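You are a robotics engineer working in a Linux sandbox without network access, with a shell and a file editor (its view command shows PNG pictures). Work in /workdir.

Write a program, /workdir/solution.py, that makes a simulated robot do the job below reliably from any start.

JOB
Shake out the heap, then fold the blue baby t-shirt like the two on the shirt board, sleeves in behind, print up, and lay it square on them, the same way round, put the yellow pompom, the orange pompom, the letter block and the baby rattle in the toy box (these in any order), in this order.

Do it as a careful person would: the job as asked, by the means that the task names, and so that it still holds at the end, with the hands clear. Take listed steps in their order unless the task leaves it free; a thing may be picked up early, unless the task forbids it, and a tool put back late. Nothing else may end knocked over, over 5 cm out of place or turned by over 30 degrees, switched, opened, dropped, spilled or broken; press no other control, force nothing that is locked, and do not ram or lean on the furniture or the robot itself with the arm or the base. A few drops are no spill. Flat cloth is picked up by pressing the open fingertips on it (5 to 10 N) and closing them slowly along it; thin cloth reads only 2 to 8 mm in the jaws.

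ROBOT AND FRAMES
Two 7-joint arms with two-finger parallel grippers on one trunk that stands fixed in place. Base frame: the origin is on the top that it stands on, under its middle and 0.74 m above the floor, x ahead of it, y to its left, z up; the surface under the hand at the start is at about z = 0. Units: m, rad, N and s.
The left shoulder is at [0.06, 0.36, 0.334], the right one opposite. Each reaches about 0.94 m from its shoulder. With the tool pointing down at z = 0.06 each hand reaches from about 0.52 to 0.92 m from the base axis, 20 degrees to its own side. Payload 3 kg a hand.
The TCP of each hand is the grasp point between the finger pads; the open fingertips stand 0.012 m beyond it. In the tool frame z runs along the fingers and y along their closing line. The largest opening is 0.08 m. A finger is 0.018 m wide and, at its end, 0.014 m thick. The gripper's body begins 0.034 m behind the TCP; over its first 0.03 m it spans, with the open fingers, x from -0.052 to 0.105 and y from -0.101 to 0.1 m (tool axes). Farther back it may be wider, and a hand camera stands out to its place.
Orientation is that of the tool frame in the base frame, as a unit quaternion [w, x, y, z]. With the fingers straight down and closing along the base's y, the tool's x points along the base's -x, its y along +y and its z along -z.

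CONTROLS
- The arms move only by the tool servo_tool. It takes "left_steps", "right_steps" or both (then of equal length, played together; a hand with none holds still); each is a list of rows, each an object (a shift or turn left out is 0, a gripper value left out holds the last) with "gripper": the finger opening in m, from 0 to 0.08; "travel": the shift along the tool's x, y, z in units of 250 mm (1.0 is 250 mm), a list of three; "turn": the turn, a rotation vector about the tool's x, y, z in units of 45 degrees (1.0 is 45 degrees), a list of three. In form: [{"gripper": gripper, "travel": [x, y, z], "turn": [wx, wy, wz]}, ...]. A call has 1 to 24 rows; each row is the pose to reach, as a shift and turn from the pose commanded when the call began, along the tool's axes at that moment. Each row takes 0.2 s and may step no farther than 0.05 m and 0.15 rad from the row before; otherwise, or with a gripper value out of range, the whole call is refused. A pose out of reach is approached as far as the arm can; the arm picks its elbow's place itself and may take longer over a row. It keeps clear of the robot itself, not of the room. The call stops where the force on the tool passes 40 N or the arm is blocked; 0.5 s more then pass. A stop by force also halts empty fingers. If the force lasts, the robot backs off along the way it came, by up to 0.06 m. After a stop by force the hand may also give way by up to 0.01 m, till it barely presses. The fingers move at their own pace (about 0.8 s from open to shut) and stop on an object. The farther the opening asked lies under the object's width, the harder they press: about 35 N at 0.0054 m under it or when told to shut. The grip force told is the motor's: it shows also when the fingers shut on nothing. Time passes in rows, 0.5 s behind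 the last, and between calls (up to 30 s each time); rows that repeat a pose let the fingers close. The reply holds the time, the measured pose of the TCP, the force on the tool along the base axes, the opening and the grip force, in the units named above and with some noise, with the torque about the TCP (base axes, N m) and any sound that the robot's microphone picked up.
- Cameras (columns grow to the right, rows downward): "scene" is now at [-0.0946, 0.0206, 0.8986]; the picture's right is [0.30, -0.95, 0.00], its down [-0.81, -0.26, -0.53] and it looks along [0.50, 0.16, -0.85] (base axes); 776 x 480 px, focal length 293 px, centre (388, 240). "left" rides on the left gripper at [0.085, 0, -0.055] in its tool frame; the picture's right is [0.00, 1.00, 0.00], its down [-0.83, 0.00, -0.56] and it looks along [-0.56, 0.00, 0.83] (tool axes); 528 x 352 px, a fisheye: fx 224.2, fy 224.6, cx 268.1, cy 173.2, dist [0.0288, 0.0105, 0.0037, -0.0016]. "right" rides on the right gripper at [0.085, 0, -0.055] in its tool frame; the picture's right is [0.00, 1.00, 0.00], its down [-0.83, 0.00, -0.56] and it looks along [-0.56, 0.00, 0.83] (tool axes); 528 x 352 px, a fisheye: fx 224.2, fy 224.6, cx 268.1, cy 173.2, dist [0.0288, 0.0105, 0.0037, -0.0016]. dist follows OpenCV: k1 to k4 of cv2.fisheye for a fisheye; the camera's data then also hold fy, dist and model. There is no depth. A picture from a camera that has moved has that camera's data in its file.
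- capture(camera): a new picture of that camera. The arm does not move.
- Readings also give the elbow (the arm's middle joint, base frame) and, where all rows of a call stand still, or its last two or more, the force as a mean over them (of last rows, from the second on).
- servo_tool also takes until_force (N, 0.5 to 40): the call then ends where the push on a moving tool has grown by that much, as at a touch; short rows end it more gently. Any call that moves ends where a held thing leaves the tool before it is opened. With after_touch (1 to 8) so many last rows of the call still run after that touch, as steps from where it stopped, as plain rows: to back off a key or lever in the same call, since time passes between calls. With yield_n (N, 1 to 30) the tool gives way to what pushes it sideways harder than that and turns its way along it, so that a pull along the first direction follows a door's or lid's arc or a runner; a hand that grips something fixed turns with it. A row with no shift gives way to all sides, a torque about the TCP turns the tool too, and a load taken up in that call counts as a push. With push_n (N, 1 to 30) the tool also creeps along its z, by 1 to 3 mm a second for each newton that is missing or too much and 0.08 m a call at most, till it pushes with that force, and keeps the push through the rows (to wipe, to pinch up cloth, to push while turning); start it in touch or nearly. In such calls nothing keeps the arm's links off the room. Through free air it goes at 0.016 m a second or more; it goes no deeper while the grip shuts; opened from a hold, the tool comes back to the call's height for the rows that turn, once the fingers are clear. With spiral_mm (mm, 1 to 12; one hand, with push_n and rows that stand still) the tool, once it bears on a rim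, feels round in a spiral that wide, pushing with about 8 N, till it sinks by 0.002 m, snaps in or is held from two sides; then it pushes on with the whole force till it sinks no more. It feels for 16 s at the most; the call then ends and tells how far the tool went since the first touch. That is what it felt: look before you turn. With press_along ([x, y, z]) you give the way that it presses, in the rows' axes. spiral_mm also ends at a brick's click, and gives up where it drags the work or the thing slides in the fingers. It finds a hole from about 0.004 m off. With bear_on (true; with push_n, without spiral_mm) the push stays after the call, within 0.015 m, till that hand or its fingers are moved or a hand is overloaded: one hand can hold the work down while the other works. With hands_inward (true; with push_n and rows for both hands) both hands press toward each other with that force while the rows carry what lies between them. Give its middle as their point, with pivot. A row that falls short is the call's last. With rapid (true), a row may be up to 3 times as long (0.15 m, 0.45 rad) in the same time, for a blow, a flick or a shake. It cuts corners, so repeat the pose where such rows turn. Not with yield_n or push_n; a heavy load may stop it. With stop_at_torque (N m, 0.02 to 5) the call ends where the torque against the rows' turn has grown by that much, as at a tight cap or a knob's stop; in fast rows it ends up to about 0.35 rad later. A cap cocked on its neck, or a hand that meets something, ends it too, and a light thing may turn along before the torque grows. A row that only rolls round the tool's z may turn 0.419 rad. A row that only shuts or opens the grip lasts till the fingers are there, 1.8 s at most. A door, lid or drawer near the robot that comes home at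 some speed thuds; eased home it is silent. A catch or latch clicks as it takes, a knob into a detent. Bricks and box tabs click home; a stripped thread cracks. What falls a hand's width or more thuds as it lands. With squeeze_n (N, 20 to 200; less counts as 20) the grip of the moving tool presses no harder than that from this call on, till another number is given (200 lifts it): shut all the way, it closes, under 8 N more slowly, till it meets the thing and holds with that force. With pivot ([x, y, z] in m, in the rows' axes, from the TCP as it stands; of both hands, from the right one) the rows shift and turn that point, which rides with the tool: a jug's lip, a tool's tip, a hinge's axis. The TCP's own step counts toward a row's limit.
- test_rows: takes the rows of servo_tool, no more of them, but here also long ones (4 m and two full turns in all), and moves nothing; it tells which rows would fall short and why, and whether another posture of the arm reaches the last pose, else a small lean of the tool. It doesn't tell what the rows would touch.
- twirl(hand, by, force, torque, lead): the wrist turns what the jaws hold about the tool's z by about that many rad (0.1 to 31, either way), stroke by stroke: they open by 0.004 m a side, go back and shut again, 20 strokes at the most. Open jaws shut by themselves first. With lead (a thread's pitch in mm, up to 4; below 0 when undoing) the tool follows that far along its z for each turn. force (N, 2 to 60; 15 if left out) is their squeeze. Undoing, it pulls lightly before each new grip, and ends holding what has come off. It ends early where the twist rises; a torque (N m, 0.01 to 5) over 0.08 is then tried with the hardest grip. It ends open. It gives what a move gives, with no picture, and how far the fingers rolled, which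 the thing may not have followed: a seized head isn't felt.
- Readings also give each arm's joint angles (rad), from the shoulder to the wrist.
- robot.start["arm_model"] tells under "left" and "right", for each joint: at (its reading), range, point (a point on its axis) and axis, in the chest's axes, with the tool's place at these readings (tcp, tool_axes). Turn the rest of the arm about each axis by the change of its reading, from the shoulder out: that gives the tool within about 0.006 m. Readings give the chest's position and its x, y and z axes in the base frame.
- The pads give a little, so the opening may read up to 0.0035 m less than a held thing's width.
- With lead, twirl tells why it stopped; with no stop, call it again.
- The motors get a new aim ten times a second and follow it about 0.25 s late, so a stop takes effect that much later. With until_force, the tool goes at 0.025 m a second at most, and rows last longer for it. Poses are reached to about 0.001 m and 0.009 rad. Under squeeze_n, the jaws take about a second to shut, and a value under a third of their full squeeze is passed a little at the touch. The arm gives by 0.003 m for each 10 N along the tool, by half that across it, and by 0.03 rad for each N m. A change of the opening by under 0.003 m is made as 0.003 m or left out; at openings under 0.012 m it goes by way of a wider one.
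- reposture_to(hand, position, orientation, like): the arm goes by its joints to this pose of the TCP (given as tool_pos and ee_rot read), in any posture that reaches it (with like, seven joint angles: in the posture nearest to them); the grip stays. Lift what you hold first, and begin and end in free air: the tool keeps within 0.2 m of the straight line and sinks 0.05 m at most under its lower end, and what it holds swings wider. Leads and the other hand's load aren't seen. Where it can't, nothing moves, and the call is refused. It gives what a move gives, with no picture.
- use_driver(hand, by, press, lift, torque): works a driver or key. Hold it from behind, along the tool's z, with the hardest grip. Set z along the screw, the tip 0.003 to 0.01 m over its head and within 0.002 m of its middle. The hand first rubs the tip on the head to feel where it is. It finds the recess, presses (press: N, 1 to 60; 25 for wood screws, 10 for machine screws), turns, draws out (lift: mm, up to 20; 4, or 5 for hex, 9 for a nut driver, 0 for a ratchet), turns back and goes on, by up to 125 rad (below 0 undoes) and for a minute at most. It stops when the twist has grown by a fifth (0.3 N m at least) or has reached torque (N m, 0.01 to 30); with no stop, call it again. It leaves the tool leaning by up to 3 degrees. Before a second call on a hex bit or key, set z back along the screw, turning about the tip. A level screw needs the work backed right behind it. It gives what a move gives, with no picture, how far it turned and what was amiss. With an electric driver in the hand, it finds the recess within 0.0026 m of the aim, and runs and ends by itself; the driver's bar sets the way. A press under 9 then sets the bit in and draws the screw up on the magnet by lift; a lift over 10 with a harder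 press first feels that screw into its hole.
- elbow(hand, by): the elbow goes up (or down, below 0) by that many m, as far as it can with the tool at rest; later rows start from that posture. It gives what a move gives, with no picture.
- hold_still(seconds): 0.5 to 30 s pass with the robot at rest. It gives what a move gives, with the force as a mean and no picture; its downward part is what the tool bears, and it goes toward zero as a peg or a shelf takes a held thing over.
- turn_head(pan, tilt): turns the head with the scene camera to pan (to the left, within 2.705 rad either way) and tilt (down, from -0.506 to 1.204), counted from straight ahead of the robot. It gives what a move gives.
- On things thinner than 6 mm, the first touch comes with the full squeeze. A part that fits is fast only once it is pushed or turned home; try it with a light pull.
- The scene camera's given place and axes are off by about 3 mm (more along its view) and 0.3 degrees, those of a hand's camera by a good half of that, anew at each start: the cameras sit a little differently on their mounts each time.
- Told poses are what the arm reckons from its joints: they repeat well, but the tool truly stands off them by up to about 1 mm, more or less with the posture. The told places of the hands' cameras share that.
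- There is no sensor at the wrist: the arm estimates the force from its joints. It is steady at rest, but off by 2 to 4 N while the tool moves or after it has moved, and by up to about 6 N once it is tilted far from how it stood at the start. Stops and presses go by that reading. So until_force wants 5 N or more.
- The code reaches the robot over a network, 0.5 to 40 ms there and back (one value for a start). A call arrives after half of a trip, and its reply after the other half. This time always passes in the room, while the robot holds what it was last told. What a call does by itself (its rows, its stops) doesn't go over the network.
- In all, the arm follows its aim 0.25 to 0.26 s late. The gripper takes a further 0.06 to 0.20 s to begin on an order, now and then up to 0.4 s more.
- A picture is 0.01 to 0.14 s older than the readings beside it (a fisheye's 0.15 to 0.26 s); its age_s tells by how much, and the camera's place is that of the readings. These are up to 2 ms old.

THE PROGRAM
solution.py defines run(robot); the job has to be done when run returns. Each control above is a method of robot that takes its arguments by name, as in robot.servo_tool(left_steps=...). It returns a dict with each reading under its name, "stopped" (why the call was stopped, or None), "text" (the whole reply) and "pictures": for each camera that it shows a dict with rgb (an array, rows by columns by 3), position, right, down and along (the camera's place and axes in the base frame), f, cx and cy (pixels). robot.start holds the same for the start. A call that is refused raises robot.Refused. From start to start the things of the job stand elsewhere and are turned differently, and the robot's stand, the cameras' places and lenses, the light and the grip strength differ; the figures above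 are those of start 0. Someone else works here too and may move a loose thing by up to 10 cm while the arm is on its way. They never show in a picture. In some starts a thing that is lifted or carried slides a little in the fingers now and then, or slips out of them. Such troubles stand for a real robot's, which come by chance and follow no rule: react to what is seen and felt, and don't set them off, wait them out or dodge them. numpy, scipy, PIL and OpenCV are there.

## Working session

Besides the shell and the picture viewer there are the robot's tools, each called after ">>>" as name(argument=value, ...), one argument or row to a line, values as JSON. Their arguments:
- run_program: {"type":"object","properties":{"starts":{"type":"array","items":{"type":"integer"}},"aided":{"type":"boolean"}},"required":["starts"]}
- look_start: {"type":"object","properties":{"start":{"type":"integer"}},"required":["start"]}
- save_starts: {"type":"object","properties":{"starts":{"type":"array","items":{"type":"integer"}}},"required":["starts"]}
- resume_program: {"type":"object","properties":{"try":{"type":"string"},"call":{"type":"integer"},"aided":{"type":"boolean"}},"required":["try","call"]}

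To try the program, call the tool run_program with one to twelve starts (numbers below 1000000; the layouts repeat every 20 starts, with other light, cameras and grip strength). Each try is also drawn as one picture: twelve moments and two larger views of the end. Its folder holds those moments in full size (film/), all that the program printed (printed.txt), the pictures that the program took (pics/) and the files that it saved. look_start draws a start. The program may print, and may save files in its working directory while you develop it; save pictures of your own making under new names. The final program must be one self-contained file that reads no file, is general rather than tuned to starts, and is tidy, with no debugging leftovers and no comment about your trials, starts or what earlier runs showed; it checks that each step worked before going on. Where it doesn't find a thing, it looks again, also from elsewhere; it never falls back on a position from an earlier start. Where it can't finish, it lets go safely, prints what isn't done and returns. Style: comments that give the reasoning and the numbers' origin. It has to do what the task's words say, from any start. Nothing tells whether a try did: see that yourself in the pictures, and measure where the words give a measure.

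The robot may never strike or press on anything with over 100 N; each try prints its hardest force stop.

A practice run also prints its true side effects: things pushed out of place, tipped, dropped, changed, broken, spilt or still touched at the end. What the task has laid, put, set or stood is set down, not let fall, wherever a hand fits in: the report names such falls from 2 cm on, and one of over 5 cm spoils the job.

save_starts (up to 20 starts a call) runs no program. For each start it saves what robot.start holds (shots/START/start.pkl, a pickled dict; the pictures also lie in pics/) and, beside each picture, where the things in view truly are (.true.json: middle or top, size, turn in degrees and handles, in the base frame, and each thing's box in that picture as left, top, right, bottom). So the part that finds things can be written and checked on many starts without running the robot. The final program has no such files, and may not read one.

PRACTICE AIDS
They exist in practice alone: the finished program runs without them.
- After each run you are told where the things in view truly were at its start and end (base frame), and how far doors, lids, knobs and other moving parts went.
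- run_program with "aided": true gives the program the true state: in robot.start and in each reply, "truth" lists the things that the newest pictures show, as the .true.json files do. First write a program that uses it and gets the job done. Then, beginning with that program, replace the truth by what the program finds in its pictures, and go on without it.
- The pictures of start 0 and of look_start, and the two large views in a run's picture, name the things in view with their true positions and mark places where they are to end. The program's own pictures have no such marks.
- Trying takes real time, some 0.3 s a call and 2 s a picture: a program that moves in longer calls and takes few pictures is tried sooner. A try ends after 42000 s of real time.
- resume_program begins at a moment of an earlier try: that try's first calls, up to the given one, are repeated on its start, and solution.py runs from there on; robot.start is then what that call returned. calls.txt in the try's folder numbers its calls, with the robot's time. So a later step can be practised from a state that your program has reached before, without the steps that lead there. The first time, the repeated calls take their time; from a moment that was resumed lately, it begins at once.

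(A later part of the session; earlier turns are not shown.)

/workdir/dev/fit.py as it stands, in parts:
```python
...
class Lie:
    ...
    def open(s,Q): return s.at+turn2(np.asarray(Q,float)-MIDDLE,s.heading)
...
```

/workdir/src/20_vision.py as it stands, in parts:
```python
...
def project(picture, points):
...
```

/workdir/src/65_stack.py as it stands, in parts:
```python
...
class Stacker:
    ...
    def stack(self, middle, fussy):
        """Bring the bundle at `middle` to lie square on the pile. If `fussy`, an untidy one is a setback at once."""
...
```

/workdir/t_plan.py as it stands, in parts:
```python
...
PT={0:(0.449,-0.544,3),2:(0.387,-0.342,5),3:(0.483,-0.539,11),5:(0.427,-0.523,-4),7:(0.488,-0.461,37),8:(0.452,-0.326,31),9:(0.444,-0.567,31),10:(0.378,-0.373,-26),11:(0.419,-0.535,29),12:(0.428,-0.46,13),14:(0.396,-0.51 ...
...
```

```bash
cd /workdir; cat t_plan.py; cat dev/t_land.py; cat dev/kin.py; cat dev/x_common.py dev/x1.py
```

```text
import os,glob,sys,time,json; os.chdir('/tmp')
for f in sorted(glob.glob('/workdir/src/[1-7]*.py')): exec(open(f).read())
sys.path.insert(0,'/workdir'); import common as C
note=print
PT={0:(0.449,-0.544,3),2:(0.387,-0.342,5),3:(0.483,-0.539,11),5:(0.427,-0.523,-4),7:(0.488,-0.461,37),8:(0.452,-0.326,31),9:(0.444,-0.567,31),10:(0.378,-0.373,-26),11:(0.419,-0.535,29),12:(0.428,-0.46,13),14:(0.396,-0.519,-15),17:(0.444,-0.431,-13),18:(0.349,-0.473,-37),1:(0.467,-0.449,-9),4:(0.475,-0.41,1),6:(0.43,-0.55,12),13:(0.44,-0.40,-24),15:(0.43,-0.45,-22),16:(0.335,-0.425,-25),19:(0.435,-0.5,35)}
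def desk(s):
    T=json.load(open(f'/workdir/shots/{s}/pics/000_scene.true.json'))['things']
    tb=[t for t in T if t['name']=='toy box' and 'centre' in t][0]
    return Desk(Place(tb['centre'][:2],np.radians(tb['yaw']+90)),Place(PT[s][:2],np.radians(PT[s][2])),[t for t in T if t['name']=='sewing tub'][0]['centre'][1]-0.139)
if __name__=='__main__':
  fmt=lambda c,p:f'{np.sqrt(c)*1000:2.0f} {p.world((0.17,0))[0]:.2f},{p.world((0.17,0))[1]:5.2f} {np.degrees(p.heading):3.0f}'
  for s in map(int,sys.argv[1:]):
    d=desk(s); P=Planner(d); out=f'{s:2d} lane {d.lane:.2f}'; t=time.time()
    far=min(d.wall-0.11,0.65); poses={'left':Pose((far-0.41,d.lane+0.12),0.36,-np.pi/2),'right':Pose((far-0.03,d.lane+0.12),0.36,0)}
    hold=Hold((0.235,0.19),(0.235,-0.19)); c,p,_,_=P.landings(hold,hold.grips,poses,(0,1))[0]; out+=' stretch '+fmt(c,p)
    for flip in (0,1):
        o=[(c+l[0],l[1],crossing(l[2])) for c,poses,grips in P.takings(p,HEM) for l in P.landings(HEM,grips,poses,[flip])[:1]]
        c,q,x=min(o,key=lambda o:o[0]); out+=f' | {fmt(c,q)} x{np.degrees(x):4.0f} fold {np.sqrt(P.folding(q))*1000:2.0f} re {np.sqrt(min(t[0] for t in P.takings(q,HEM)))*1000:2.0f}'
    print(out,round(time.time()-t,1),flush=True)
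import sys; exec(open('/workdir/t_plan.py').read().split("if __name__")[0])
f=lambda c,p:f'{np.sqrt(c)*1000:3.0f} {p.world((0.17,0))[0]:.2f},{p.world((0.17,0))[1]:5.2f} {np.degrees(p.heading):3.0f}'
for s in map(int,sys.argv[1:]):
    d=desk(s); P=Planner(d); out=f'{s:2d}'; t=time.time()
    poses={'left':Pose((0.3,d.lane+0.22),0.36,0.9+np.pi+0.9),'right':Pose((0.6,d.lane-0.02),0.36,0.9-0.9)}
    poses['left'].facing=-0.7; poses['right'].facing=-0.7
    c,p,ends,way=P.landings(DIAGONAL,DIAGONAL.grips,poses,(0,1))[0]; out+=f' st {np.sqrt(c)*1000:3.0f} {ends.mean(0).round(2)} {np.degrees(bearing(way)):4.0f}'
    c,poses,grips=min(P.takings(p,SHOULDERS),key=lambda t:t[0]); out+=f' take {np.sqrt(c)*1000:3.0f}'
    c,p,ends,way=P.landings(SHOULDERS,grips,poses[0],(0,1))[0]; out+=' | sh '+f(c,p)
    c,poses,grips=min(P.takings(p,HEM),key=lambda t:t[0])
    for flip in (0,1):
        c,q,_,_=P.landings(HEM,grips,poses[0],[flip])[0]; out+=' | '+f(c,q)+' f'+str([int(1000*np.sqrt(P.fold(q.world(g),q.world(k))[0])) for g,k in FOLDS])
    print(out,round(time.time()-t),flush=True)
import pickle, numpy as np
from scipy.spatial.transform import Rotation as Rot
from scipy.optimize import least_squares
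ST=pickle.load(open('/workdir/shots/0/start.pkl','rb')); AM=ST['arm_model']; CH=np.array(ST['chest position'])
def fk(hand,q):
    m=AM[hand]; R,t=np.eye(3),np.zeros(3); pts=[]; axs=[]
    for p,ax,at,a in zip(map(np.array,m['point']),map(np.array,m['axis']),m['at'],q):
        pts.append(R@p+t+CH); axs.append(R@ax)
        r=Rot.from_rotvec(ax*(a-at)).as_matrix(); t=t+R@(p-r@p); R=R@r
    return R@np.array(m['tcp'])+t+CH, R@np.array(m['tool_axes']).T, np.array(pts), np.array(axs)
def swing(hand,q):
    _,_,P,_=fk(hand,q); s,e,w=P[1],P[3],P[4]; u=(w-s)/np.linalg.norm(w-s); up=np.array([0,0,1.])-u[2]*u; up/=np.linalg.norm(up)
    return np.arctan2((e-s)@np.cross(up,u),(e-s)@up)     # >0: elbow to the left
def ik(hand,p,R,sw,q0):
    def f(q):
        a,B,_,_=fk(hand,q); return np.r_[a-p,0.3*Rot.from_matrix(B@R.T).as_rotvec(),0.1*(swing(hand,q)-sw)]
    r=least_squares(f,q0,bounds=np.array(AM[hand]['range']).T); return r.x,np.abs(r.fun).max()
import traceback
def setup(robot):
    g=Rig(robot); d=Desk(Place((0.478,0.206),0.0),Place((0.345,-0.424),-0.461),0.085); S=Shirt(g,d); return g,d,S,Stacker(S)
def one_hand_cross(S,place,blob,collar_over,T=0.168,rise=0.07,hand='right'):
    global HIGH_RISE
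    HIGH_RISE=rise
    hem,collar=span(place,blob)[:,0]; low,high=span(place,blob,0.1,0.3)[:,1]; note('strip',hem,collar,low,high)
    if collar_over: out,at,cr=place.heading,collar-0.04,collar-T-0.005
    else: out,at,cr=place.heading+np.pi,hem+BITE,collar-T-0.018
    at=place.world((at,(low+high)/2)); crease=place.world([(cr,0),(cr,1)])
    for f,lean in itertools.product((facing_for(hand,at,out),facing_for(hand,at,out)+np.pi),(0,-0.2,0.2,-0.4)):
        poses={hand:Pose(at,PINCH_HEIGHT,f,lean=lean*unit(f))}
        if abs(wrist_turn(hand,poses[hand]))<WRIST_RANGE and S.can({hand:descent(poses[hand],out)+arcs(poses,crease,4)[hand]}): break
    else: raise Setback('no cross')
    poses,corrected=S.pinch(blob,poses,out,bite=0.028 if collar_over else BITE,slide=0)
    A=arcs(poses,corrected(crease),3)[hand]
    S.carry({hand:A[:4]},step=0.03); S.rig.picture(hand); S.carry({hand:A[4:]},step=0.03); S.rig.picture(hand)
    S.release([hand],-unit(out))
    return place.world(((hem+0.075) if collar_over else collar-0.085,0))
def look(K,middle,heading):
    K.rig.aim_for({'right':overhead('right',middle,K.desk.ground(middle)+0.27)},rest=1)
    blob=K.shirt.seen_by(['right'],K.desk.ground(middle)+0.012)
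    place=BUNDLE.settle(Place(blob.centre,heading),blob); low,high=span(place,blob)
    place=Place(place.world((low+high)/2),place.heading)
    note('bundle',place.at,np.degrees(place.heading).round(1),'sides',high-low,'fill',round(blob.area/np.prod(high-low),2))
    return place,high-low,blob
def hang_over(K,place,sides,blob,flip,bite=0.035,tilt=0.1,drag=0.01):
    S,g,aim=K.shirt,K.rig,K.desk.pile
    out,way=place.heading,unit(aim.heading); grip=(sides[0]/2-0.012-bite,0); drop=grip[0]+sides[0]/2
    fold,end=aim.world((-sides[0]/2+0.01-drag,0)),aim.world(grip); outward=unit(bearing(fold-SHOULDER['right']))
    touch,low=PILE_TOP+FINGERTIP+drop+0.005,PILE_TOP+FINGERTIP+0.015
    def paths(pose,lean):
        f=pose.facing+aim.heading-out+np.pi*flip
        over=Pose(fold+0.03*lean*outward,touch+0.03,f,0,lean*outward)
        lifting=[pose.but(z=pose.z+0.03,at=pose.at-0.01*unit(out)),pose.but(at=pose.at-0.7*drop*unit(out),z=over.z,lean=(0,0)),over]
        laying=[over.but(z=touch),over.but(at=over.at+0.55*(end-over.at),z=low+0.6*(touch-low),lean=0.6*lean*outward),Pose(end,low,f,0,0.2*lean*outward)]
        return lifting,laying
    at=place.world(grip)
    for lean,side in itertools.product((0,0.15,0.3,0.4,0.5,0.6,0.7),(0,1)):
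        pose=Pose(at,PINCH_HEIGHT+0.004,facing_for('right',at,out)+np.pi*side,lean=tilt*unit(out))
        li,la=paths(pose,lean)
        if all(abs(wrist_turn('right',p))<WRIST_RANGE for p in (pose,*la)) and g.reaches({'right':descent(pose,out)+li+la}): break
    else: raise Setback('no way')
    note('lean',lean,'room',hand_room(K.desk.room,astride(pose,out,bite+0.018)))
    pose=S.pinch(blob,{'right':pose},out,bite=bite,slide=0)[0]['right']
    li,la=paths(pose,lean)
    g.picture('right')
    S.carry({'right':li[:2]},step=0.03,rest=2); g.picture('right'); g.picture('left')
    S.carry({'right':li[2:]},step=0.03,rest=3); g.picture('right')
    S.carry({'right':la},step=0.02); g.picture('right')
    S.release(['right'],way,lambda p,z:np.ones(p.shape[:-1]))
    place,sides,blob=look(K,aim.at,aim.heading)
    note('on pile',aim.own(place.at),np.degrees(wrap(place.heading-aim.heading)).round(1))
def strip(S):
    place=Place((0.375,-0.316),np.radians(71)); blob=S.look_closely(place); return place,blob
def watch(g): g.aim_for({'left':Pose((0.42,0.16),0.16,-np.pi/2,0.08,(0,0.55))})
def finish_tow(robot,profile,straight=0.0):
    g,d,S,K=setup(robot); S.holding={'right'}
    class B: place=Place((0.394,-0.272),np.radians(248.1)); sides=np.array([0.173,0.144])
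    poses=[r for r in K.routes(B,d.pile) if r[2:]==(0.12,0.06)][0][1]
    k=int(np.argmin([length(p.at-g.pose('right').at) for p in poses])); poses=poses[k+1:]
    pts=np.array([p.at for p in poses]); to_go=np.r_[np.cumsum(length(np.diff(pts[::-1],axis=0)))[::-1],0]
    for p,t in zip(poses,to_go):
        p.z=float(np.interp(t,*zip(*profile))); own=d.pile.own(p.at)
        if t<0.2: p.at=d.pile.world(own*(1,1-straight))
    note([(d.pile.own(p.at).round(3).tolist(),round(p.z,3)) for p in poses])
    cuts=[0]+[int(np.argmax(to_go<t)) for t in (0.17,0.1,0.05)]+[len(poses)]
    for a,b in zip(cuts,cuts[1:]):
        if b>a: S.carry({'right':poses[a:b]},step=0.025); g.picture('right')
    S.release(['right'],-unit(d.pile.heading),lambda p,z:np.ones(p.shape[:-1]))
    place,sides,blob=look(K,d.pile.at,d.pile.heading)
    note('on pile',d.pile.own(place.at),np.degrees(wrap(place.heading-d.pile.heading)).round(1))
def quick(K,place,sides,blob,edge,bite,tilt):
    """edge: own bearing of the pinched edge."""
    S,g=K.shirt,K.rig
    out=place.heading+edge; way=unit(out); size=sides[0] if abs(np.cos(edge))>0.5 else sides[1]; drop=size-bite
    at=place.at+(size/2-bite)*way
    pose=Pose(at,PINCH_HEIGHT+0.004,facing_for('right',at,out),lean=tilt*way)
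    pose=S.pinch(blob,{'right':pose},out,bite=bite,slide=0)[0]['right']; at=pose.at
    P=lambda u,z: Pose(at+u*way,z,pose.facing,0)
    top=PILE_TOP+FINGERTIP+drop+0.018; t=FINGERTIP+drop
    S.carry({'right':[P(0,0.04),P(-0.02,FINGERTIP+0.6*drop)]},step=0.03); g.picture('right')
    u0=-0.045
    rows=[P(-0.04,top-0.02),P(u0,top),P(u0+0.015,t)]+[P(u0+drop*np.sin(a),0.027+(t-0.027)*np.cos(a)) for a in np.radians([25,40,55,70,80,90])]
    g.play({'right':rows},rapid=True); g.picture('right')
    S.release(['right'],way,lambda p,z:np.ones(p.shape[:-1]))
    return look(K,place.at+(u0+drop)*way,place.heading)
def run(robot):
  try:
    g,d,S,K=setup(robot)
    b=look(K,np.array([0.398,-0.253]),np.radians(248.5))
    b=quick(K,*b,np.pi,BITE,0)
    b=quick(K,*b,np.pi/2,0.03,0.14)
    b=quick(K,*b,-np.pi/2,0.03,0.14)
  except Exception as e: note('FAILED',traceback.format_exc()[-600:])
```

View /workdir/start0/pics/000_scene.png

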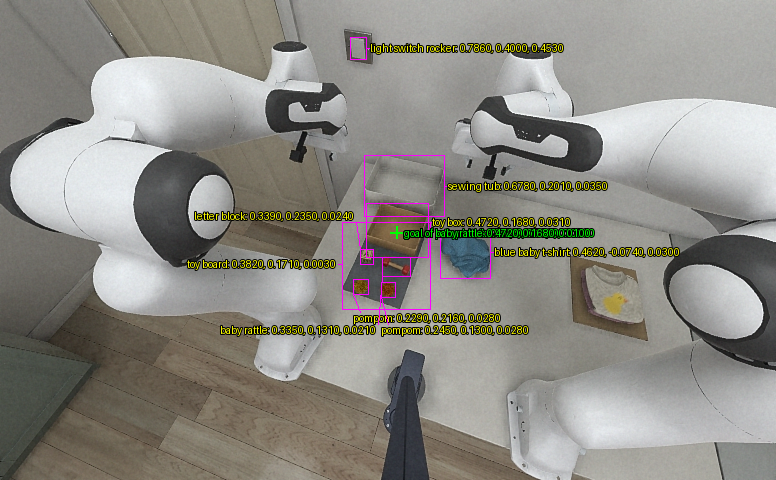

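```bash
cd /workdir; cat shots/8/pics/000_scene.true.json | head -c 3000; echo; cat src/70_toys.py; cat lg.py mont.py tv.py mock.py
```

```text
{"time_s": 0.0, "things": [{"name": "blue baby t-shirt", "centre": [0.446, 0.015, 0.03], "corners": [[0.39, 0.089, 0.002], [0.407, -0.061, 0.028], [0.473, -0.053, 0.016], [0.492, 0.103, 0.01]], "top_z": 0.097, "own_corners": [[0.431, 0.043, 0.001], [0.494, 0.068, 0.002], [0.523, 0.049, 0.001], [0.384, -0.038, 0.001]], "lies_open": 0.22, "neck": [0.482, 0.027, 0.034], "box": [352, 202, 402, 240]}, {"name": "pompom", "centre": [0.237, 0.314, 0.028], "size": [0.045, 0.045, 0.043], "yaw": 110.0, "tilt": 0, "foot_top_z": [0.006, 0.049], "box": [275, 270, 291, 284]}, {"name": "toy box", "top": [0.471, 0.235, 0.01], "size": [0.174, 0.144], "yaw": -93.0}, {"name": "pompom", "centre": [0.244, 0.201, 0.028], "size": [0.045, 0.045, 0.043], "yaw": -93.0, "tilt": 0, "foot_top_z": [0.006, 0.049], "box": [312, 267, 327, 282]}, {"name": "letter block", "centre": [0.339, 0.304, 0.024], "size": [0.036, 0.036, 0.036], "yaw": -85.0, "tilt": 0, "foot_top_z": [0.006, 0.042], "box": [284, 241, 298, 255]}, {"name": "baby rattle", "centre": [0.334, 0.2, 0.021], "size": [0.094, 0.03, 0.03], "yaw": -99.0, "tilt": 0, "foot_top_z": [0.006, 0.036], "box": [308, 243, 337, 256]}, {"name": "toy box", "centre": [0.471, 0.235, 0.031], "size": [0.18, 0.15, 0.05], "yaw": -93.0, "tilt": 0, "foot_top_z": [0.006, 0.056], "box": [284, 191, 344, 236]}, {"name": "toy board", "centre": [0.381, 0.239, 0.003], "size": [0.2, 0.35, 0.006], "yaw": -93.0, "tilt": 0, "foot_top_z": [0.0, 0.006], "box": [274, 199, 347, 289]}, {"name": "sewing tub", "centre": [0.68, 0.274, 0.035], "size": [0.27, 0.2, 0.07], "yaw": -89.0, "tilt": 0, "foot_top_z": [0.0, 0.07], "box": [268, 141, 347,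 194]}, {"name": "light switch rocker", "centre": [0.785, 0.5, 0.453], "handles": [[0.786, 0.5, 0.433]], "moves": "turns", "axis": [0.0, -1.0, 0.0], "pivot": [0.787, 0.5, 0.453], "now": 7.0, "shut_open": [-7.0, 7.0], "box": [181, 21, 209, 44]}]}


# ---------------------------------------------------------------- the toys

# Where each toy goes in the box (its axes) and the bearing along which the jaws close there. The
# fingers then have room beside every toy in turn; the pompoms, which roll, come last.
SLOTS = {RATTLE: ((0, -0.042), np.pi / 2), BLOCK: ((-0.008, 0.058), 0),
         YELLOW: ((0.04, 0.018), np.pi / 2), ORANGE: ((-0.04, 0.018), np.pi / 2)}
BOX_INSIDE = BOX_SIZE - 0.006
CARRY_HEIGHT = 0.105    # a held toy hangs up to 0.03 under the TCP and has to clear the rim
RELEASE = 0.013         # the jaws open this much wider than a toy's unsqueezed width to let it go
LEANS = (0, -0.15, 0.15, -0.3, 0.3, -0.45, 0.45)    # about the closing line, so both fingertips stay level


def ease(pose):
    """How easy a pose is for the right arm, on the scale of a gap in m.

    Its wrist, 0.25 up the tool, is best 0.22 or more from the left shoulder and within 0.76 of its own.
    """
    wrist = pose.at + 0.25 * pose.lean
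    excess = max(0.22 - length(wrist - SHOULDER['left']), 0) + max(length(wrist - SHOULDER['right']) - 0.76, 0)
    return -0.1 * excess - 0.008 * length(pose.lean) - 0.001 * abs(wrist_turn('right', pose))


def footprint(toy, flare):
    """Points round a held toy and the fingers, with y along the closing line; fingers thicken upward."""
    fingers = edge_points(rectangle(0.018, toy.width + RELEASE + 2 * flare), 0.009)[0]
    if toy in (YELLOW, ORANGE):
        return np.vstack([fingers, toy.sides[0] / 2 * unit(np.arange(12) * np.pi / 6)])
    return np.vstack([fingers, edge_points(rectangle(*toy.sides), 0.009)[0]])


def gap_to_toys(points, toys):
    gaps = [length(points - place.at) - toy.sides[0] / 2 if toy in (YELLOW, ORANGE) else gap_to(place, toy.sides, points)
            for toy, place in toys.items()]
    return np.min([np.ones(points.shape[:-1]), *gaps], 0).min(-1)


class Toys:
    """The right hand carries the toys, since they lie too near the left arm's foot. The left one watches."""

    def __init__(self, rig, desk):
        self.rig, self.desk, self.box = rig, desk, desk.box
        self.places, self.set_down = {}, {}

    def in_box(self, place):
        return gap_to(self.box, BOX_INSIDE, place.at) < 0

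    def ground(self, place):
        if self.in_box(place):
            return BOX_FLOOR
        return TOY_BOARD_TOP if gap_to(self.desk.toy_board, (0.35, 0.2), place.at) < 0 else 0.0

    def overview(self, shift):
        """Find the box and the toys from the right hand; the other cameras fill in what it misses."""
        self.rig.move({'right': Pose(self.box.at + (-0.09, -0.15) + shift, 0.34, np.pi / 2),
                       'left': Pose(self.box.at + (-0.03, 0.33), 0.4, -np.pi / 2, lean=(0, 0.25))}, rest=1)
        box, self.places = None, {}
        for camera in ('right', 'left', 'scene'):
            pictures = [self.rig.picture(camera)]
            box = box or find_box(pictures)
            self.places = {**find_toys(pictures, box or self.box), **self.places}
            if box and len(self.places) == len(SLOTS):
                break
        if box is None:
            raise Setback('the toy box was not found')
        self.box = box
        # A toy that was felt to land in the box and shows nowhere else lies hidden behind a wall.
        for toy, own in self.set_down.items():
            self.places.setdefault(toy, Place(box.world(own.at), box.heading + own.heading))

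    def room(self, others):
        toys = [(place, toy.sides, self.ground(place) + 2 * toy.half_height) for toy, place in others.items()]
        return functools.partial(room_among, [*self.desk.fixed, (self.box, BOX_SIZE, BOX_RIM), *toys])

    def best(self, options, height):
        """Of (merit, pose) pairs, the best pose that the arm can come down to from that height."""
        options = [(merit + ease(pose), pose) for merit, pose in options if abs(wrist_turn('right', pose)) < WRIST_RANGE]
        for _, pose in sorted(options, key=lambda option: -option[0])[:20]:
            if self.rig.reaches({'right': [pose.raised(height), pose]}):
                return pose
        raise Setback('a toy or its place in the box is out of reach')

    def grasp_pose(self, toy):
        """A pose with room for the hand and for the fingers, which open to 0.011 a side of the toy."""
        place, opening, count = self.places[toy], toy.width + 0.022, {RATTLE: 2, BLOCK: 4}.get(toy, 16)
        others = {other: at for other, at in self.places.items() if other is not toy}
        # The TCP stays high enough for the gripper's body to pass over the box's rim.
        z = self.ground(place) + max(toy.half_height, 0.021) + (0.006 if toy is BLOCK else 0)
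        options = []
        for facing, lean in itertools.product(place.heading + 2 * np.pi * np.arange(count) / count, LEANS):
            pose = Pose(place.at, z, facing, opening, lean * unit(facing))
            fingers = Place(pose.at, facing).world(edge_points(rectangle(0.018, opening + 0.04))[0])
            walls = np.abs(gap_to(self.box, BOX_SIZE, fingers)).min()
            if hand_room(self.room(others), pose) > 0.004:
                options.append((min(gap_to_toys(fingers, others), walls, 0.012), pose))
        return self.best(options, 0.14)

    def pick(self, toy):
        """Grasp a toy where the hand's own camera has just seen it; gives the pose of the grasp."""
        for _ in range(3):
            pose = self.grasp_pose(toy)
            self.rig.move({'right': pose.raised(0.14)}, rest=1)
            seen = find_toys([self.rig.picture('right')], self.box).get(toy)
            if seen is None:
                raise Setback(f'the {toy.name} is no longer where it was seen')
            self.places[toy] = seen
            askew = wrap(seen.heading - pose.facing, np.pi if toy is RATTLE else np.pi / 2) * (toy in (RATTLE, BLOCK))
            if length(seen.at - pose.at) < 0.015 and abs(askew) < 0.3:
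                break
        pose = pose.but(at=seen.at, facing=pose.facing + askew, lean=turned(pose.lean, askew))
        self.rig.move({'right': pose.raised(0.075)})
        self.rig.feel_down({'right': pose})
        if self.rig.pose('right').z > pose.z + 0.005:
            raise Setback(f'the hand stopped short of the {toy.name}')
        self.rig.grip({'right': 0})
        # A pompom squeezes to half its width; a block that reads too wide is held by its corners.
        if not self.holds(toy) or self.rig.opening('right') > toy.width + 0.007:
            raise Setback(f'the jaws did not get the {toy.name}')
        return pose.but(grip=0)

    def holds(self, toy):
        return self.rig.opening('right') > 0.25 * toy.width

    def slot(self, toy, grasp):
        """Where to set the toy down: near its slot, but clear of the walls and of what is in the box."""
        own, closing = SLOTS[toy]
        others = {other: at for other, at in self.places.items() if other is not toy}
        spots = self.box.world(np.stack(np.meshgrid(*[np.arange(-0.064, 0.065, 0.004)] * 2), -1).reshape(-1, 2))
        z, options = grasp.z - self.ground(self.places[toy]) + BOX_FLOOR, []
        # A pompom may be set down at any lean; the others keep near the lean that they were taken at.
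        taken = float(grasp.lean @ unit(grasp.facing))
        for quarter in range(4):
            facing = self.box.heading + closing + (quarter + 1) * np.pi / 2
            low, high = (spots[:, None] + turned(footprint(toy, flare), facing) for flare in (0.018, 0.026))
            gap = np.minimum(gap_to_toys(low, others), -gap_to(self.box, BOX_INSIDE, high).max(1))
            merit = np.minimum(gap, 0.007) - 0.05 * length(spots - self.box.world(own)) - 0.003 * (quarter % 2)
            for lean in LEANS if toy in (YELLOW, ORANGE) else taken + np.array([0, -0.12, 0.12]):
                pose = Pose((0, 0), z, facing, 0, lean * unit(facing))
                merits = np.where(hand_room(self.room(others), pose, spots) > 0.002, merit, -1)
                if merits.max() > -0.02:
                    options.append((merits.max(), pose.but(at=spots[merits.argmax()])))
        return self.best(options, CARRY_HEIGHT)

    def lower(self, pose):
        """Lower a held toy till it touches; gives how far over the pose that was."""
        self.rig.feel_down({'right': pose.raised(pose.z - 0.004)})
        return self.rig.pose('right').z - pose.z

    def let_go(self, opening):
        self.rig.grip({'right': opening})
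        self.rig.move({'right': self.rig.pose('right').raised(0.14)})

    def watch(self):
        """The cardboard round the box as the left hand sees it."""
        view = TopView([self.rig.picture('left')], BOX_RIM)
        return (view.cardboard() & view.seen & (gap_to(self.box, BOX_SIZE, GRID) < 0.1)).astype(np.uint8)

    def carry(self, toy):
        self.set_down.pop(toy, None)
        before = cv2.dilate(self.watch(), square(5))
        grasp = self.pick(toy)
        try:
            self.rig.move({'right': grasp.raised(CARRY_HEIGHT)})
            pose = self.slot(toy, grasp)
            self.rig.move({'right': pose.raised(CARRY_HEIGHT)})
            # The hand hides much of the box now, but a box shifted by 0.02 shows more new cardboard than a toy has.
            if (self.watch() > before).sum() * CELL ** 2 > 0.003:
                raise Setback('the toy box has been moved')
            # A toy that has slid in the fingers touches early, but by less than another toy's height.
            if self.lower(pose) > 0.02 or not self.holds(toy):
                raise Setback(f'the {toy.name} did not get down into the box')
        except Setback:
            if self.holds(toy):
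                self.rig.move({'right': [self.rig.pose('right').raised(CARRY_HEIGHT), grasp.raised(CARRY_HEIGHT)]})
                self.lower(grasp)
            raise
        self.set_down[toy] = Place(self.box.own(pose.at), pose.facing - self.box.heading)
        self.let_go(toy.width + RELEASE)

    def put_away(self):
        tries, missing = dict.fromkeys(SLOTS, 0), list(SLOTS)
        shifts = itertools.cycle([(0.06, -0.05), (-0.06, -0.03), (0, 0.04)])
        shift = (0, 0)
        self.rig.park()
        for _ in range(4 * len(SLOTS)):
            try:
                self.overview(shift)
                missing = [toy for toy in SLOTS if toy not in self.places or not self.in_box(self.places[toy])]
                if not missing:
                    return
                shown = [toy for toy in missing if toy in self.places]
                if not shown:
                    raise Setback('a toy was not found')
                toy = min(shown, key=lambda toy: tries[toy] // 2)
                tries[toy] += 1
                self.carry(toy)
                shift = (0, 0)
            except Setback as setback:
                report(setback)
                self.let_go(0.065)
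                self.rig.park()
                shift = next(shifts)
        raise GiveUp('not in the toy box: ' + ', '.join(toy.name for toy in missing))
import sys,re
for r in sys.argv[1:]:
    print('==',r); n=''
    for l in open(f'runs/{r}/log.txt'):
        m=re.match(r'\s+#(\d+)',l)
        if m: n=m[1]
        if not l.startswith('   ') or 'SHORT' in l: print(f'#{n}',l.rstrip()[:260])
# mont.py run [last N pictures] [columns] [width]
import cv2,glob,sys,numpy as np
r=sys.argv[1]; fs=sorted(glob.glob(f'runs/{r}/pics/*.png')); a=sys.argv[2]
fs=[f for f in fs if int(f.split('/')[-1][:3]) in map(int,a.split(','))] if ',' in a else fs[-int(a):]
C=int(sys.argv[3]) if len(sys.argv)>3 else 4; W=int(sys.argv[4]) if len(sys.argv)>4 else 400
ims=[]
for f in fs:
    im=cv2.resize(cv2.imread(f),(W,W*2//3),interpolation=cv2.INTER_AREA); cv2.putText(im,f.split('/')[-1][:-4],(5,18),0,0.6,(0,255,255),2); ims.append(im)
ims+=[ims[0]*0]*(-len(ims)%C)
cv2.imwrite('pics/a.png',np.vstack([np.hstack(ims[i:i+C]) for i in range(0,len(ims),C)]))
# top views of pictures: tv.py run:n[:z] ... -> pics/a.png (crop round the blue shirt)
import sys,glob,json,os
for f in sorted(glob.glob('/workdir/src/[1-2]*.py')): exec(open(f).read())
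from PIL import Image
tiles=[]; HALF=float(os.environ.get('H',0.14)); N=int(os.environ.get('N',420))
for a in sys.argv[1:]:
    r,n,*z=a.split(':'); z=float(z[0]) if z else 0.012
    f=glob.glob(f'/workdir/runs/{r}/pics/{int(n):03d}_*.png')[0]
    p=json.load(open(f[:-4]+'.json')); p['rgb']=np.array(Image.open(f).convert('RGB'))
    b=TopView([p],z).shirt(); c=b.centre
    g=c+HALF-2*HALF/N*np.stack(np.meshgrid(np.arange(N),np.arange(N),indexing='ij'),-1)
    u,v=project(p,np.dstack([g,np.full((N,N),z)]))
    im=cv2.remap(p['rgb'],np.float32(u-.5),np.float32(v-.5),cv2.INTER_CUBIC)
    im=np.clip(im*1.25,0,255).astype(np.uint8)
    cv2.putText(im,a[2:],(3,14),0,0.45,(255,255,0),1); cv2.line(im,(5,N-6),(5+int(0.05*N/2/HALF),N-6),(255,0,0),2); tiles.append(im)
cols=int(os.environ.get('C',4))
while len(tiles)%cols and len(tiles)>cols: tiles.append(0*tiles[0])
Image.fromarray(np.vstack([np.hstack(tiles[i:i+cols]) for i in range(0,len(tiles),cols)])).save('/workdir/pics/a.png')
# dry run of the program against a kinematic stand-in, to catch coding errors
import os,glob,sys,pickle,json,traceback; os.chdir('/tmp')
for f in sorted(glob.glob('/workdir/src/[1-8]*.py')): exec(open(f).read())
sys.path.insert(0,'/workdir'); import common as C
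np.set_printoptions(precision=3,suppress=True,linewidth=200)
note=print; LANE=0
src=open('/workdir/t_plan.py').read(); exec(src[src.index('PT='):src.index('if __name__')])
class Mock:
    class Refused(Exception): pass
    def __init__(s,st=0):
        s.start=pickle.load(open(f'/workdir/shots/{st}/start.pkl','rb')); s.st={k:v for k,v in s.start.items() if k!='pictures'}
        s.poly=None; s.z=0.004; s.rows=0; s.calls=0
        s.P={h:(np.array(s.st[h+'_tool_pos']),STRAIGHT_DOWN.copy()) for h in HANDS}
    def rep(s,**k):
        for h in HANDS:
            s.st[h+'_tool_pos']=s.P[h][0].tolist(); x,y,z,w=Rotation.from_matrix(s.P[h][1]).as_quat(); s.st[h+'_ee_rot']=[w,x,y,z]
        s.calls+=1
        return {**s.st,'stopped':None,'text':'every row is in reach',**k}
    def turn_head(s,**k): return s.rep()
    def reposture_to(s,hand,position,orientation,like):
        w,x,y,z=orientation; s.P[hand]=(np.array(position),Rotation.from_quat([x,y,z,w]).as_matrix()); return s.rep()
    def hold_still(s,**k): return s.rep()
    def test_rows(s,**k): return {'text':'every row is in reach'}
    def servo_tool(s,left_steps=None,right_steps=None,rapid=False,**k):
        for h,rows in zip(HANDS,(left_steps,right_steps)):
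            if not rows: continue
            assert len(rows)<=24
            p,R=s.P[h]; lp,lR=p,R
            for r in rows:
                q=p+R@np.array(r.get('travel',[0,0,0]))*0.25; Q=R@Rotation.from_rotvec(np.array(r.get('turn',[0,0,0]))*np.pi/4).as_matrix()
                m=3 if rapid else 1
                if length(q-lp)>0.05*m or Rotation.from_matrix(lR.T@Q).magnitude()>0.15*m: raise s.Refused(f'row too long {length(q-lp)}')
                lp,lR=q,Q
                if 'gripper' in r: assert 0<=r['gripper']<=0.08; s.st[h+'_gripper_width']=max(r['gripper'],0.004)
            lp=lp.copy(); lp[2]=max(lp[2],0.012); s.P[h]=(lp,lR)
        s.rows+=len(left_steps or right_steps)+2.5
        return s.rep()
    def capture(s,camera):
        p=dict(s.start['pictures'][camera])
        if camera!='scene':
            t,R=s.P[camera]; p.update(position=t+R@[0.085,0,-0.055],right=R@[0,1,0],down=R@[-0.83,0,-0.56],along=R@[-0.56,0,0.83])
        im=np.full(p['rgb'].shape,150,np.uint8)
        for poly,col in s.poly:
            q=edge_points(poly,0.004)[0]; u,v=project(p,np.c_[q,np.full(len(q),s.z)])
            cv2.fillPoly(im,[np.round(np.c_[u-0.5,v-0.5]*16).astype(np.int32)],col,shift=4)
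        p['rgb']=im; return s.rep(pictures={camera:p})
BLUE=(60,100,130)
def attempt(name,f):
    r0=M.rows
    try: r=f(); print('OK',name,round((M.rows-r0)*0.2,1),'s'); return r
    except (Setback,GiveUp) as e: print('setback',name,e)
    except Exception: print('ERROR',name); traceback.print_exc()
if __name__=='__main__':
    M=Mock(0); g=Rig(M); d=desk(0); S=Shirt(g,d)
    P=Place((0.55,-0.3),np.radians(130)); M.poly=[(P.world(SHIRT.polygon),BLUE)]
    blob=attempt('look',S.look); place=SHIRT.find(blob)[0]
    attempt('loosen',lambda:S.loosen(blob)); attempt('stretch',lambda:S.stretch_out(blob,0))
    for h in HOLDS: print(attempt('lay',lambda:S.lay_out(place,blob,h)))
    P=Place((0.55,-0.06),np.radians(230)); M.poly=[(P.world(SHIRT.polygon),BLUE)]
    attempt('open',S.open_out)
    attempt('sides',lambda:S.fold_sides(P)); attempt('putdown',S.put_down)
    M.poly=[(P.world(rectangle(0.34,0.16)+(0.17,0)),BLUE)]
    place,blob=P,S.look_closely(P); mid=attempt('across',lambda:S.fold_across(place,blob))
    K=Stacker(S); B=Place(mid,P.heading+np.pi); YEL=(230,200,50)
    M.poly=[(B.world(BUNDLE.polygon),BLUE),(B.world(rectangle(0.05,0.05)-(0.03,0)),YEL)]; M.z=0.012
    b=attempt('measure',lambda:K.look_at(mid))
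    attempt('tow',lambda:K.tow(b,d.pile)); attempt('slide',lambda:K.slide(b,d.pile))
```

```bash
cd /workdir; ls runs | tr '\n' ' '; python3 - <<'E'
import cv2,glob,numpy as np
ims=[]
for s in (0,2,3,7,8,18):
    f=sorted(glob.glob(f'runs/027_start{s}/pics/*scene.png'))[1]
    im=cv2.imread(f); cv2.putText(im,str(s),(5,25),0,1,(0,255,255),2); ims.append(cv2.resize(im,(620,384)))
cv2.imwrite('pics/a.png',np.vstack([np.hstack(ims[:3]),np.hstack(ims[3:])]))
E
```

```text
002_start0 003_start10 003_start11 003_start12 003_start14 003_start17 003_start18 003_start2 003_start3 003_start5 003_start7 003_start8 003_start9 004_start0 005_start0 005_start17 005_start2 005_start3 005_start7 005_start8 006_start2 007_start3 008_start0 008_start1 009_start11 009_start12 009_start16 009_start2 009_start7 009_start8 010_start0 010_start12 010_start13 010_start3 010_start8 010_start9 011_start0 011_start1 011_start2 011_start3 011_start4 011_start5 012_start0 012_start12 012_start13 012_start3 012_start8 012_start9 013_start0 014_start0 014_start12 014_start13 014_start3 014_start8 014_start9 015_start0 015_start3 015_start8 015_start9 016_start0 016_start16 016_start2 016_start7 016_start8 016_start900 017_start16 018_start16 019_start16 020_start900 020_start901 020_start902 020_start903 020_start904 020_start905 021_start900 021_start920 021_start940 022_start800 022_start900 022_start920 022_start940 022_start960 022_start980 023_start900 023_start920 023_start940 024_start16 025_start16 026_start16 027_start0 027_start18 027_start2 027_start3 027_start7 027_start8 028_start16 029_start16 030_start16 
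```

View /workdir/pics/a.png

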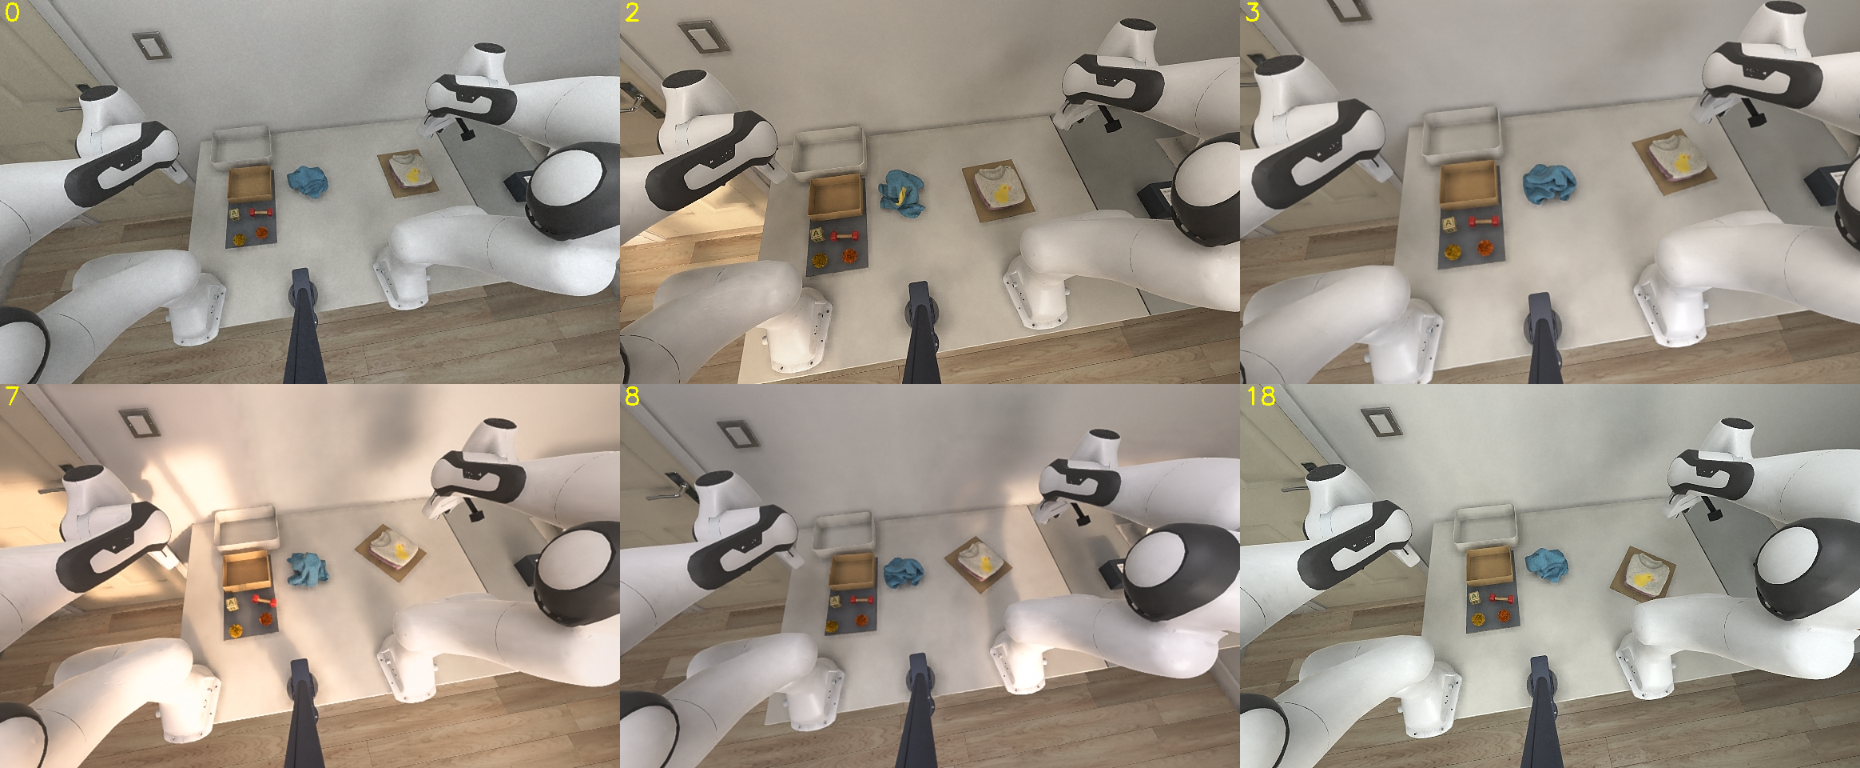

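```bash
cd /workdir; cat > dev/t_edge.py <<'E'
exec(open('/workdir/t_plan.py').read().split("if __name__")[0])
from PIL import Image
os.chdir('/workdir')
tiles=[]
for s in range(20):
    rs=sorted(glob.glob(f'runs/*_start{s}'))
    T=json.load(open(f'/workdir/shots/{s}/pics/000_scene.true.json'))['things']
    tb=[t for t in T if t['name']=='toy box' and 'centre' in t][0]; tub=[t for t in T if t['name']=='sewing tub'][0]; sw=[t for t in T if 'switch' in t['name']]
    f=f'shots/{s}/pics/000_scene.png'
    if rs: f=sorted(glob.glob(rs[-1]+'/pics/*scene.png'))[:2][-1]
    p=json.load(open(f[:-4]+'.json')); p['rgb']=np.array(Image.open(f).convert('RGB'))
    ys=np.arange(-0.55,-0.95,-0.004); xs=np.arange(0.45,0.62,0.01)
    g=np.stack(np.meshgrid(xs,ys,indexing='ij'),-1); u,v=project(p,np.dstack([g,np.zeros(g.shape[:2])]))
    im=cv2.remap(p['rgb'],np.float32(u-.5),np.float32(v-.5),cv2.INTER_LINEAR).astype(float).mean(2)
    d=np.median(np.log(im[:,2:]+1)-np.log(im[:,:-2]+1),0)
    print(s,'edge',ys[d.argmin()+1].round(3),d.min().round(2),'box',tb['centre'][:2],tb['yaw'],'tub',tub['centre'][:2],'sw',sw[0]['centre'][:2] if sw else None,'pile',PT[s])
E
python3 dev/t_edge.py
```

```text
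0 edge -0.778 -0.66 box [0.472, 0.168] -92.0 tub [0.678, 0.201] sw [0.786, 0.4] pile (0.449, -0.544, 3)Traceback (most recent call last):
  File "/workdir/dev/t_edge.py", line 10, in <module>
    if rs: f=sorted(glob.glob(rs[-1]+'/pics/*scene.png'))[:2][-1]
             ~~~~~~~~~~~~~~~~~~~~~~~~~~~~~~~~~~~~~~~~~~~~~~~~^^^^
IndexError: list index out of range
```

```bash
cd /workdir; sed -i "s|if rs: f=sorted(glob.glob(rs\[-1\]+'/pics/\*scene.png'))\[:2\]\[-1\]|if rs: f=sorted(glob.glob(rs[0]+'/pics/*scene.png'))[:2][-1]|" dev/t_edge.py; python3 dev/t_edge.py
```

```text
Traceback (most recent call last):
  File "/workdir/dev/t_edge.py", line 10, in <module>
    if rs: f=sorted(glob.glob(rs[0]+'/pics/*scene.png'))[:2][-1]
             ~~~~~~~~~~~~~~~~~~~~~~~~~~~~~~~~~~~~~~~~~~~~~~~^^^^
IndexError: list index out of range
```

```bash
cd /workdir; python3 - <<'E'
s=open('dev/t_edge.py').read()
import re
s=re.sub(r"    if rs: f=.*\n","    for r in rs:\n        fs=sorted(glob.glob(r+'/pics/*scene.png'))\n        if len(fs)>1: f=fs[1]\n",s)
open('dev/t_edge.py','w').write(s)
E
python3 dev/t_edge.py
```

```text
0 edge -0.778 -0.66 box [0.472, 0.168] -92.0 tub [0.678, 0.201] sw [0.786, 0.4] pile (0.449, -0.544, 3)
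1 edge -0.554 -0.09 box [0.474, 0.176] -87.0 tub [0.679, 0.18] sw [0.785, 0.4] pile (0.467, -0.449, -9)
2 edge -0.678 -1.1 box [0.429, 0.255] -90.0 tub [0.629, 0.28] sw [0.735, 0.5] pile (0.387, -0.342, 5)
3 edge -0.782 -0.7 box [0.467, 0.184] -91.0 tub [0.677, 0.201] sw [0.785, 0.4] pile (0.483, -0.539, 11)
4 edge -0.742 -0.03 box [0.469, 0.186] -87.0 tub [0.679, 0.18] sw [0.786, 0.4] pile (0.475, -0.41, 1)
5 edge -0.71 -0.72 box [0.416, 0.146] -95.0 tub [0.629, 0.18] sw [0.736, 0.4] pile (0.427, -0.523, -4)
6 edge -0.614 -0.04 box [0.479, 0.155] -90.0 tub [0.679, 0.18] sw [0.785, 0.4] pile (0.43, -0.55, 12)
7 edge -0.774 -0.56 box [0.465, 0.165] -89.0 tub [0.676, 0.156] sw [0.785, 0.4] pile (0.488, -0.461, 37)
8 edge -0.67 -0.52 box [0.471, 0.235] -93.0 tub [0.68, 0.274] sw [0.785, 0.5] pile (0.452, -0.326, 31)
9 edge -0.778 -0.77 box [0.479, 0.155] -90.0 tub [0.679, 0.18] sw [0.785, 0.4] pile (0.444, -0.567, 31)
10 edge -0.634 -0.03 box [0.479, 0.255] -90.0 tub [0.679, 0.28] sw [0.785, 0.5] pile (0.378, -0.373, -26)
11 edge -0.554 -0.04 box [0.473, 0.12] -90.0 tub [0.676, 0.172] sw [0.785, 0.4] pile (0.419, -0.535, 29)
12 edge -0.682 -0.66 box [0.478, 0.271] -90.0 tub [0.679, 0.28] sw [0.785, 0.5] pile (0.428, -0.46, 13)
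13 edge -0.678 -0.87 box [0.465, 0.247] -92.0 tub [0.674, 0.234] sw [0.786, 0.5] pile (0.44, -0.4, -24)
14 edge -0.694 -0.01 box [0.467, 0.199] -91.0 tub [0.675, 0.163] sw [0.785, 0.4] pile (0.396, -0.519, -15)
15 edge -0.598 -0.33 box [0.464, 0.23] -93.0 tub [0.678, 0.235] sw [0.785, 0.5] pile (0.43, -0.45, -22)
16 edge -0.726 -0.23 box [0.479, 0.205] -90.0 tub [0.679, 0.23] sw [0.785, 0.45] pile (0.335, -0.425, -25)
17 edge -0.678 -0.03 box [0.468, 0.163] -90.0 tub [0.672, 0.233] sw [0.785, 0.45] pile (0.444, -0.431, -13)
18 edge -0.774 -0.76 box [0.479, 0.155] -90.0 tub [0.681, 0.163] sw [0.785, 0.4] pile (0.349, -0.473, -37)
19 edge -0.61 -0.02 box [0.476, 0.191] -89.0 tub [0.679, 0.18] sw [0.786, 0.4] pile (0.435, -0.5, 35)
```

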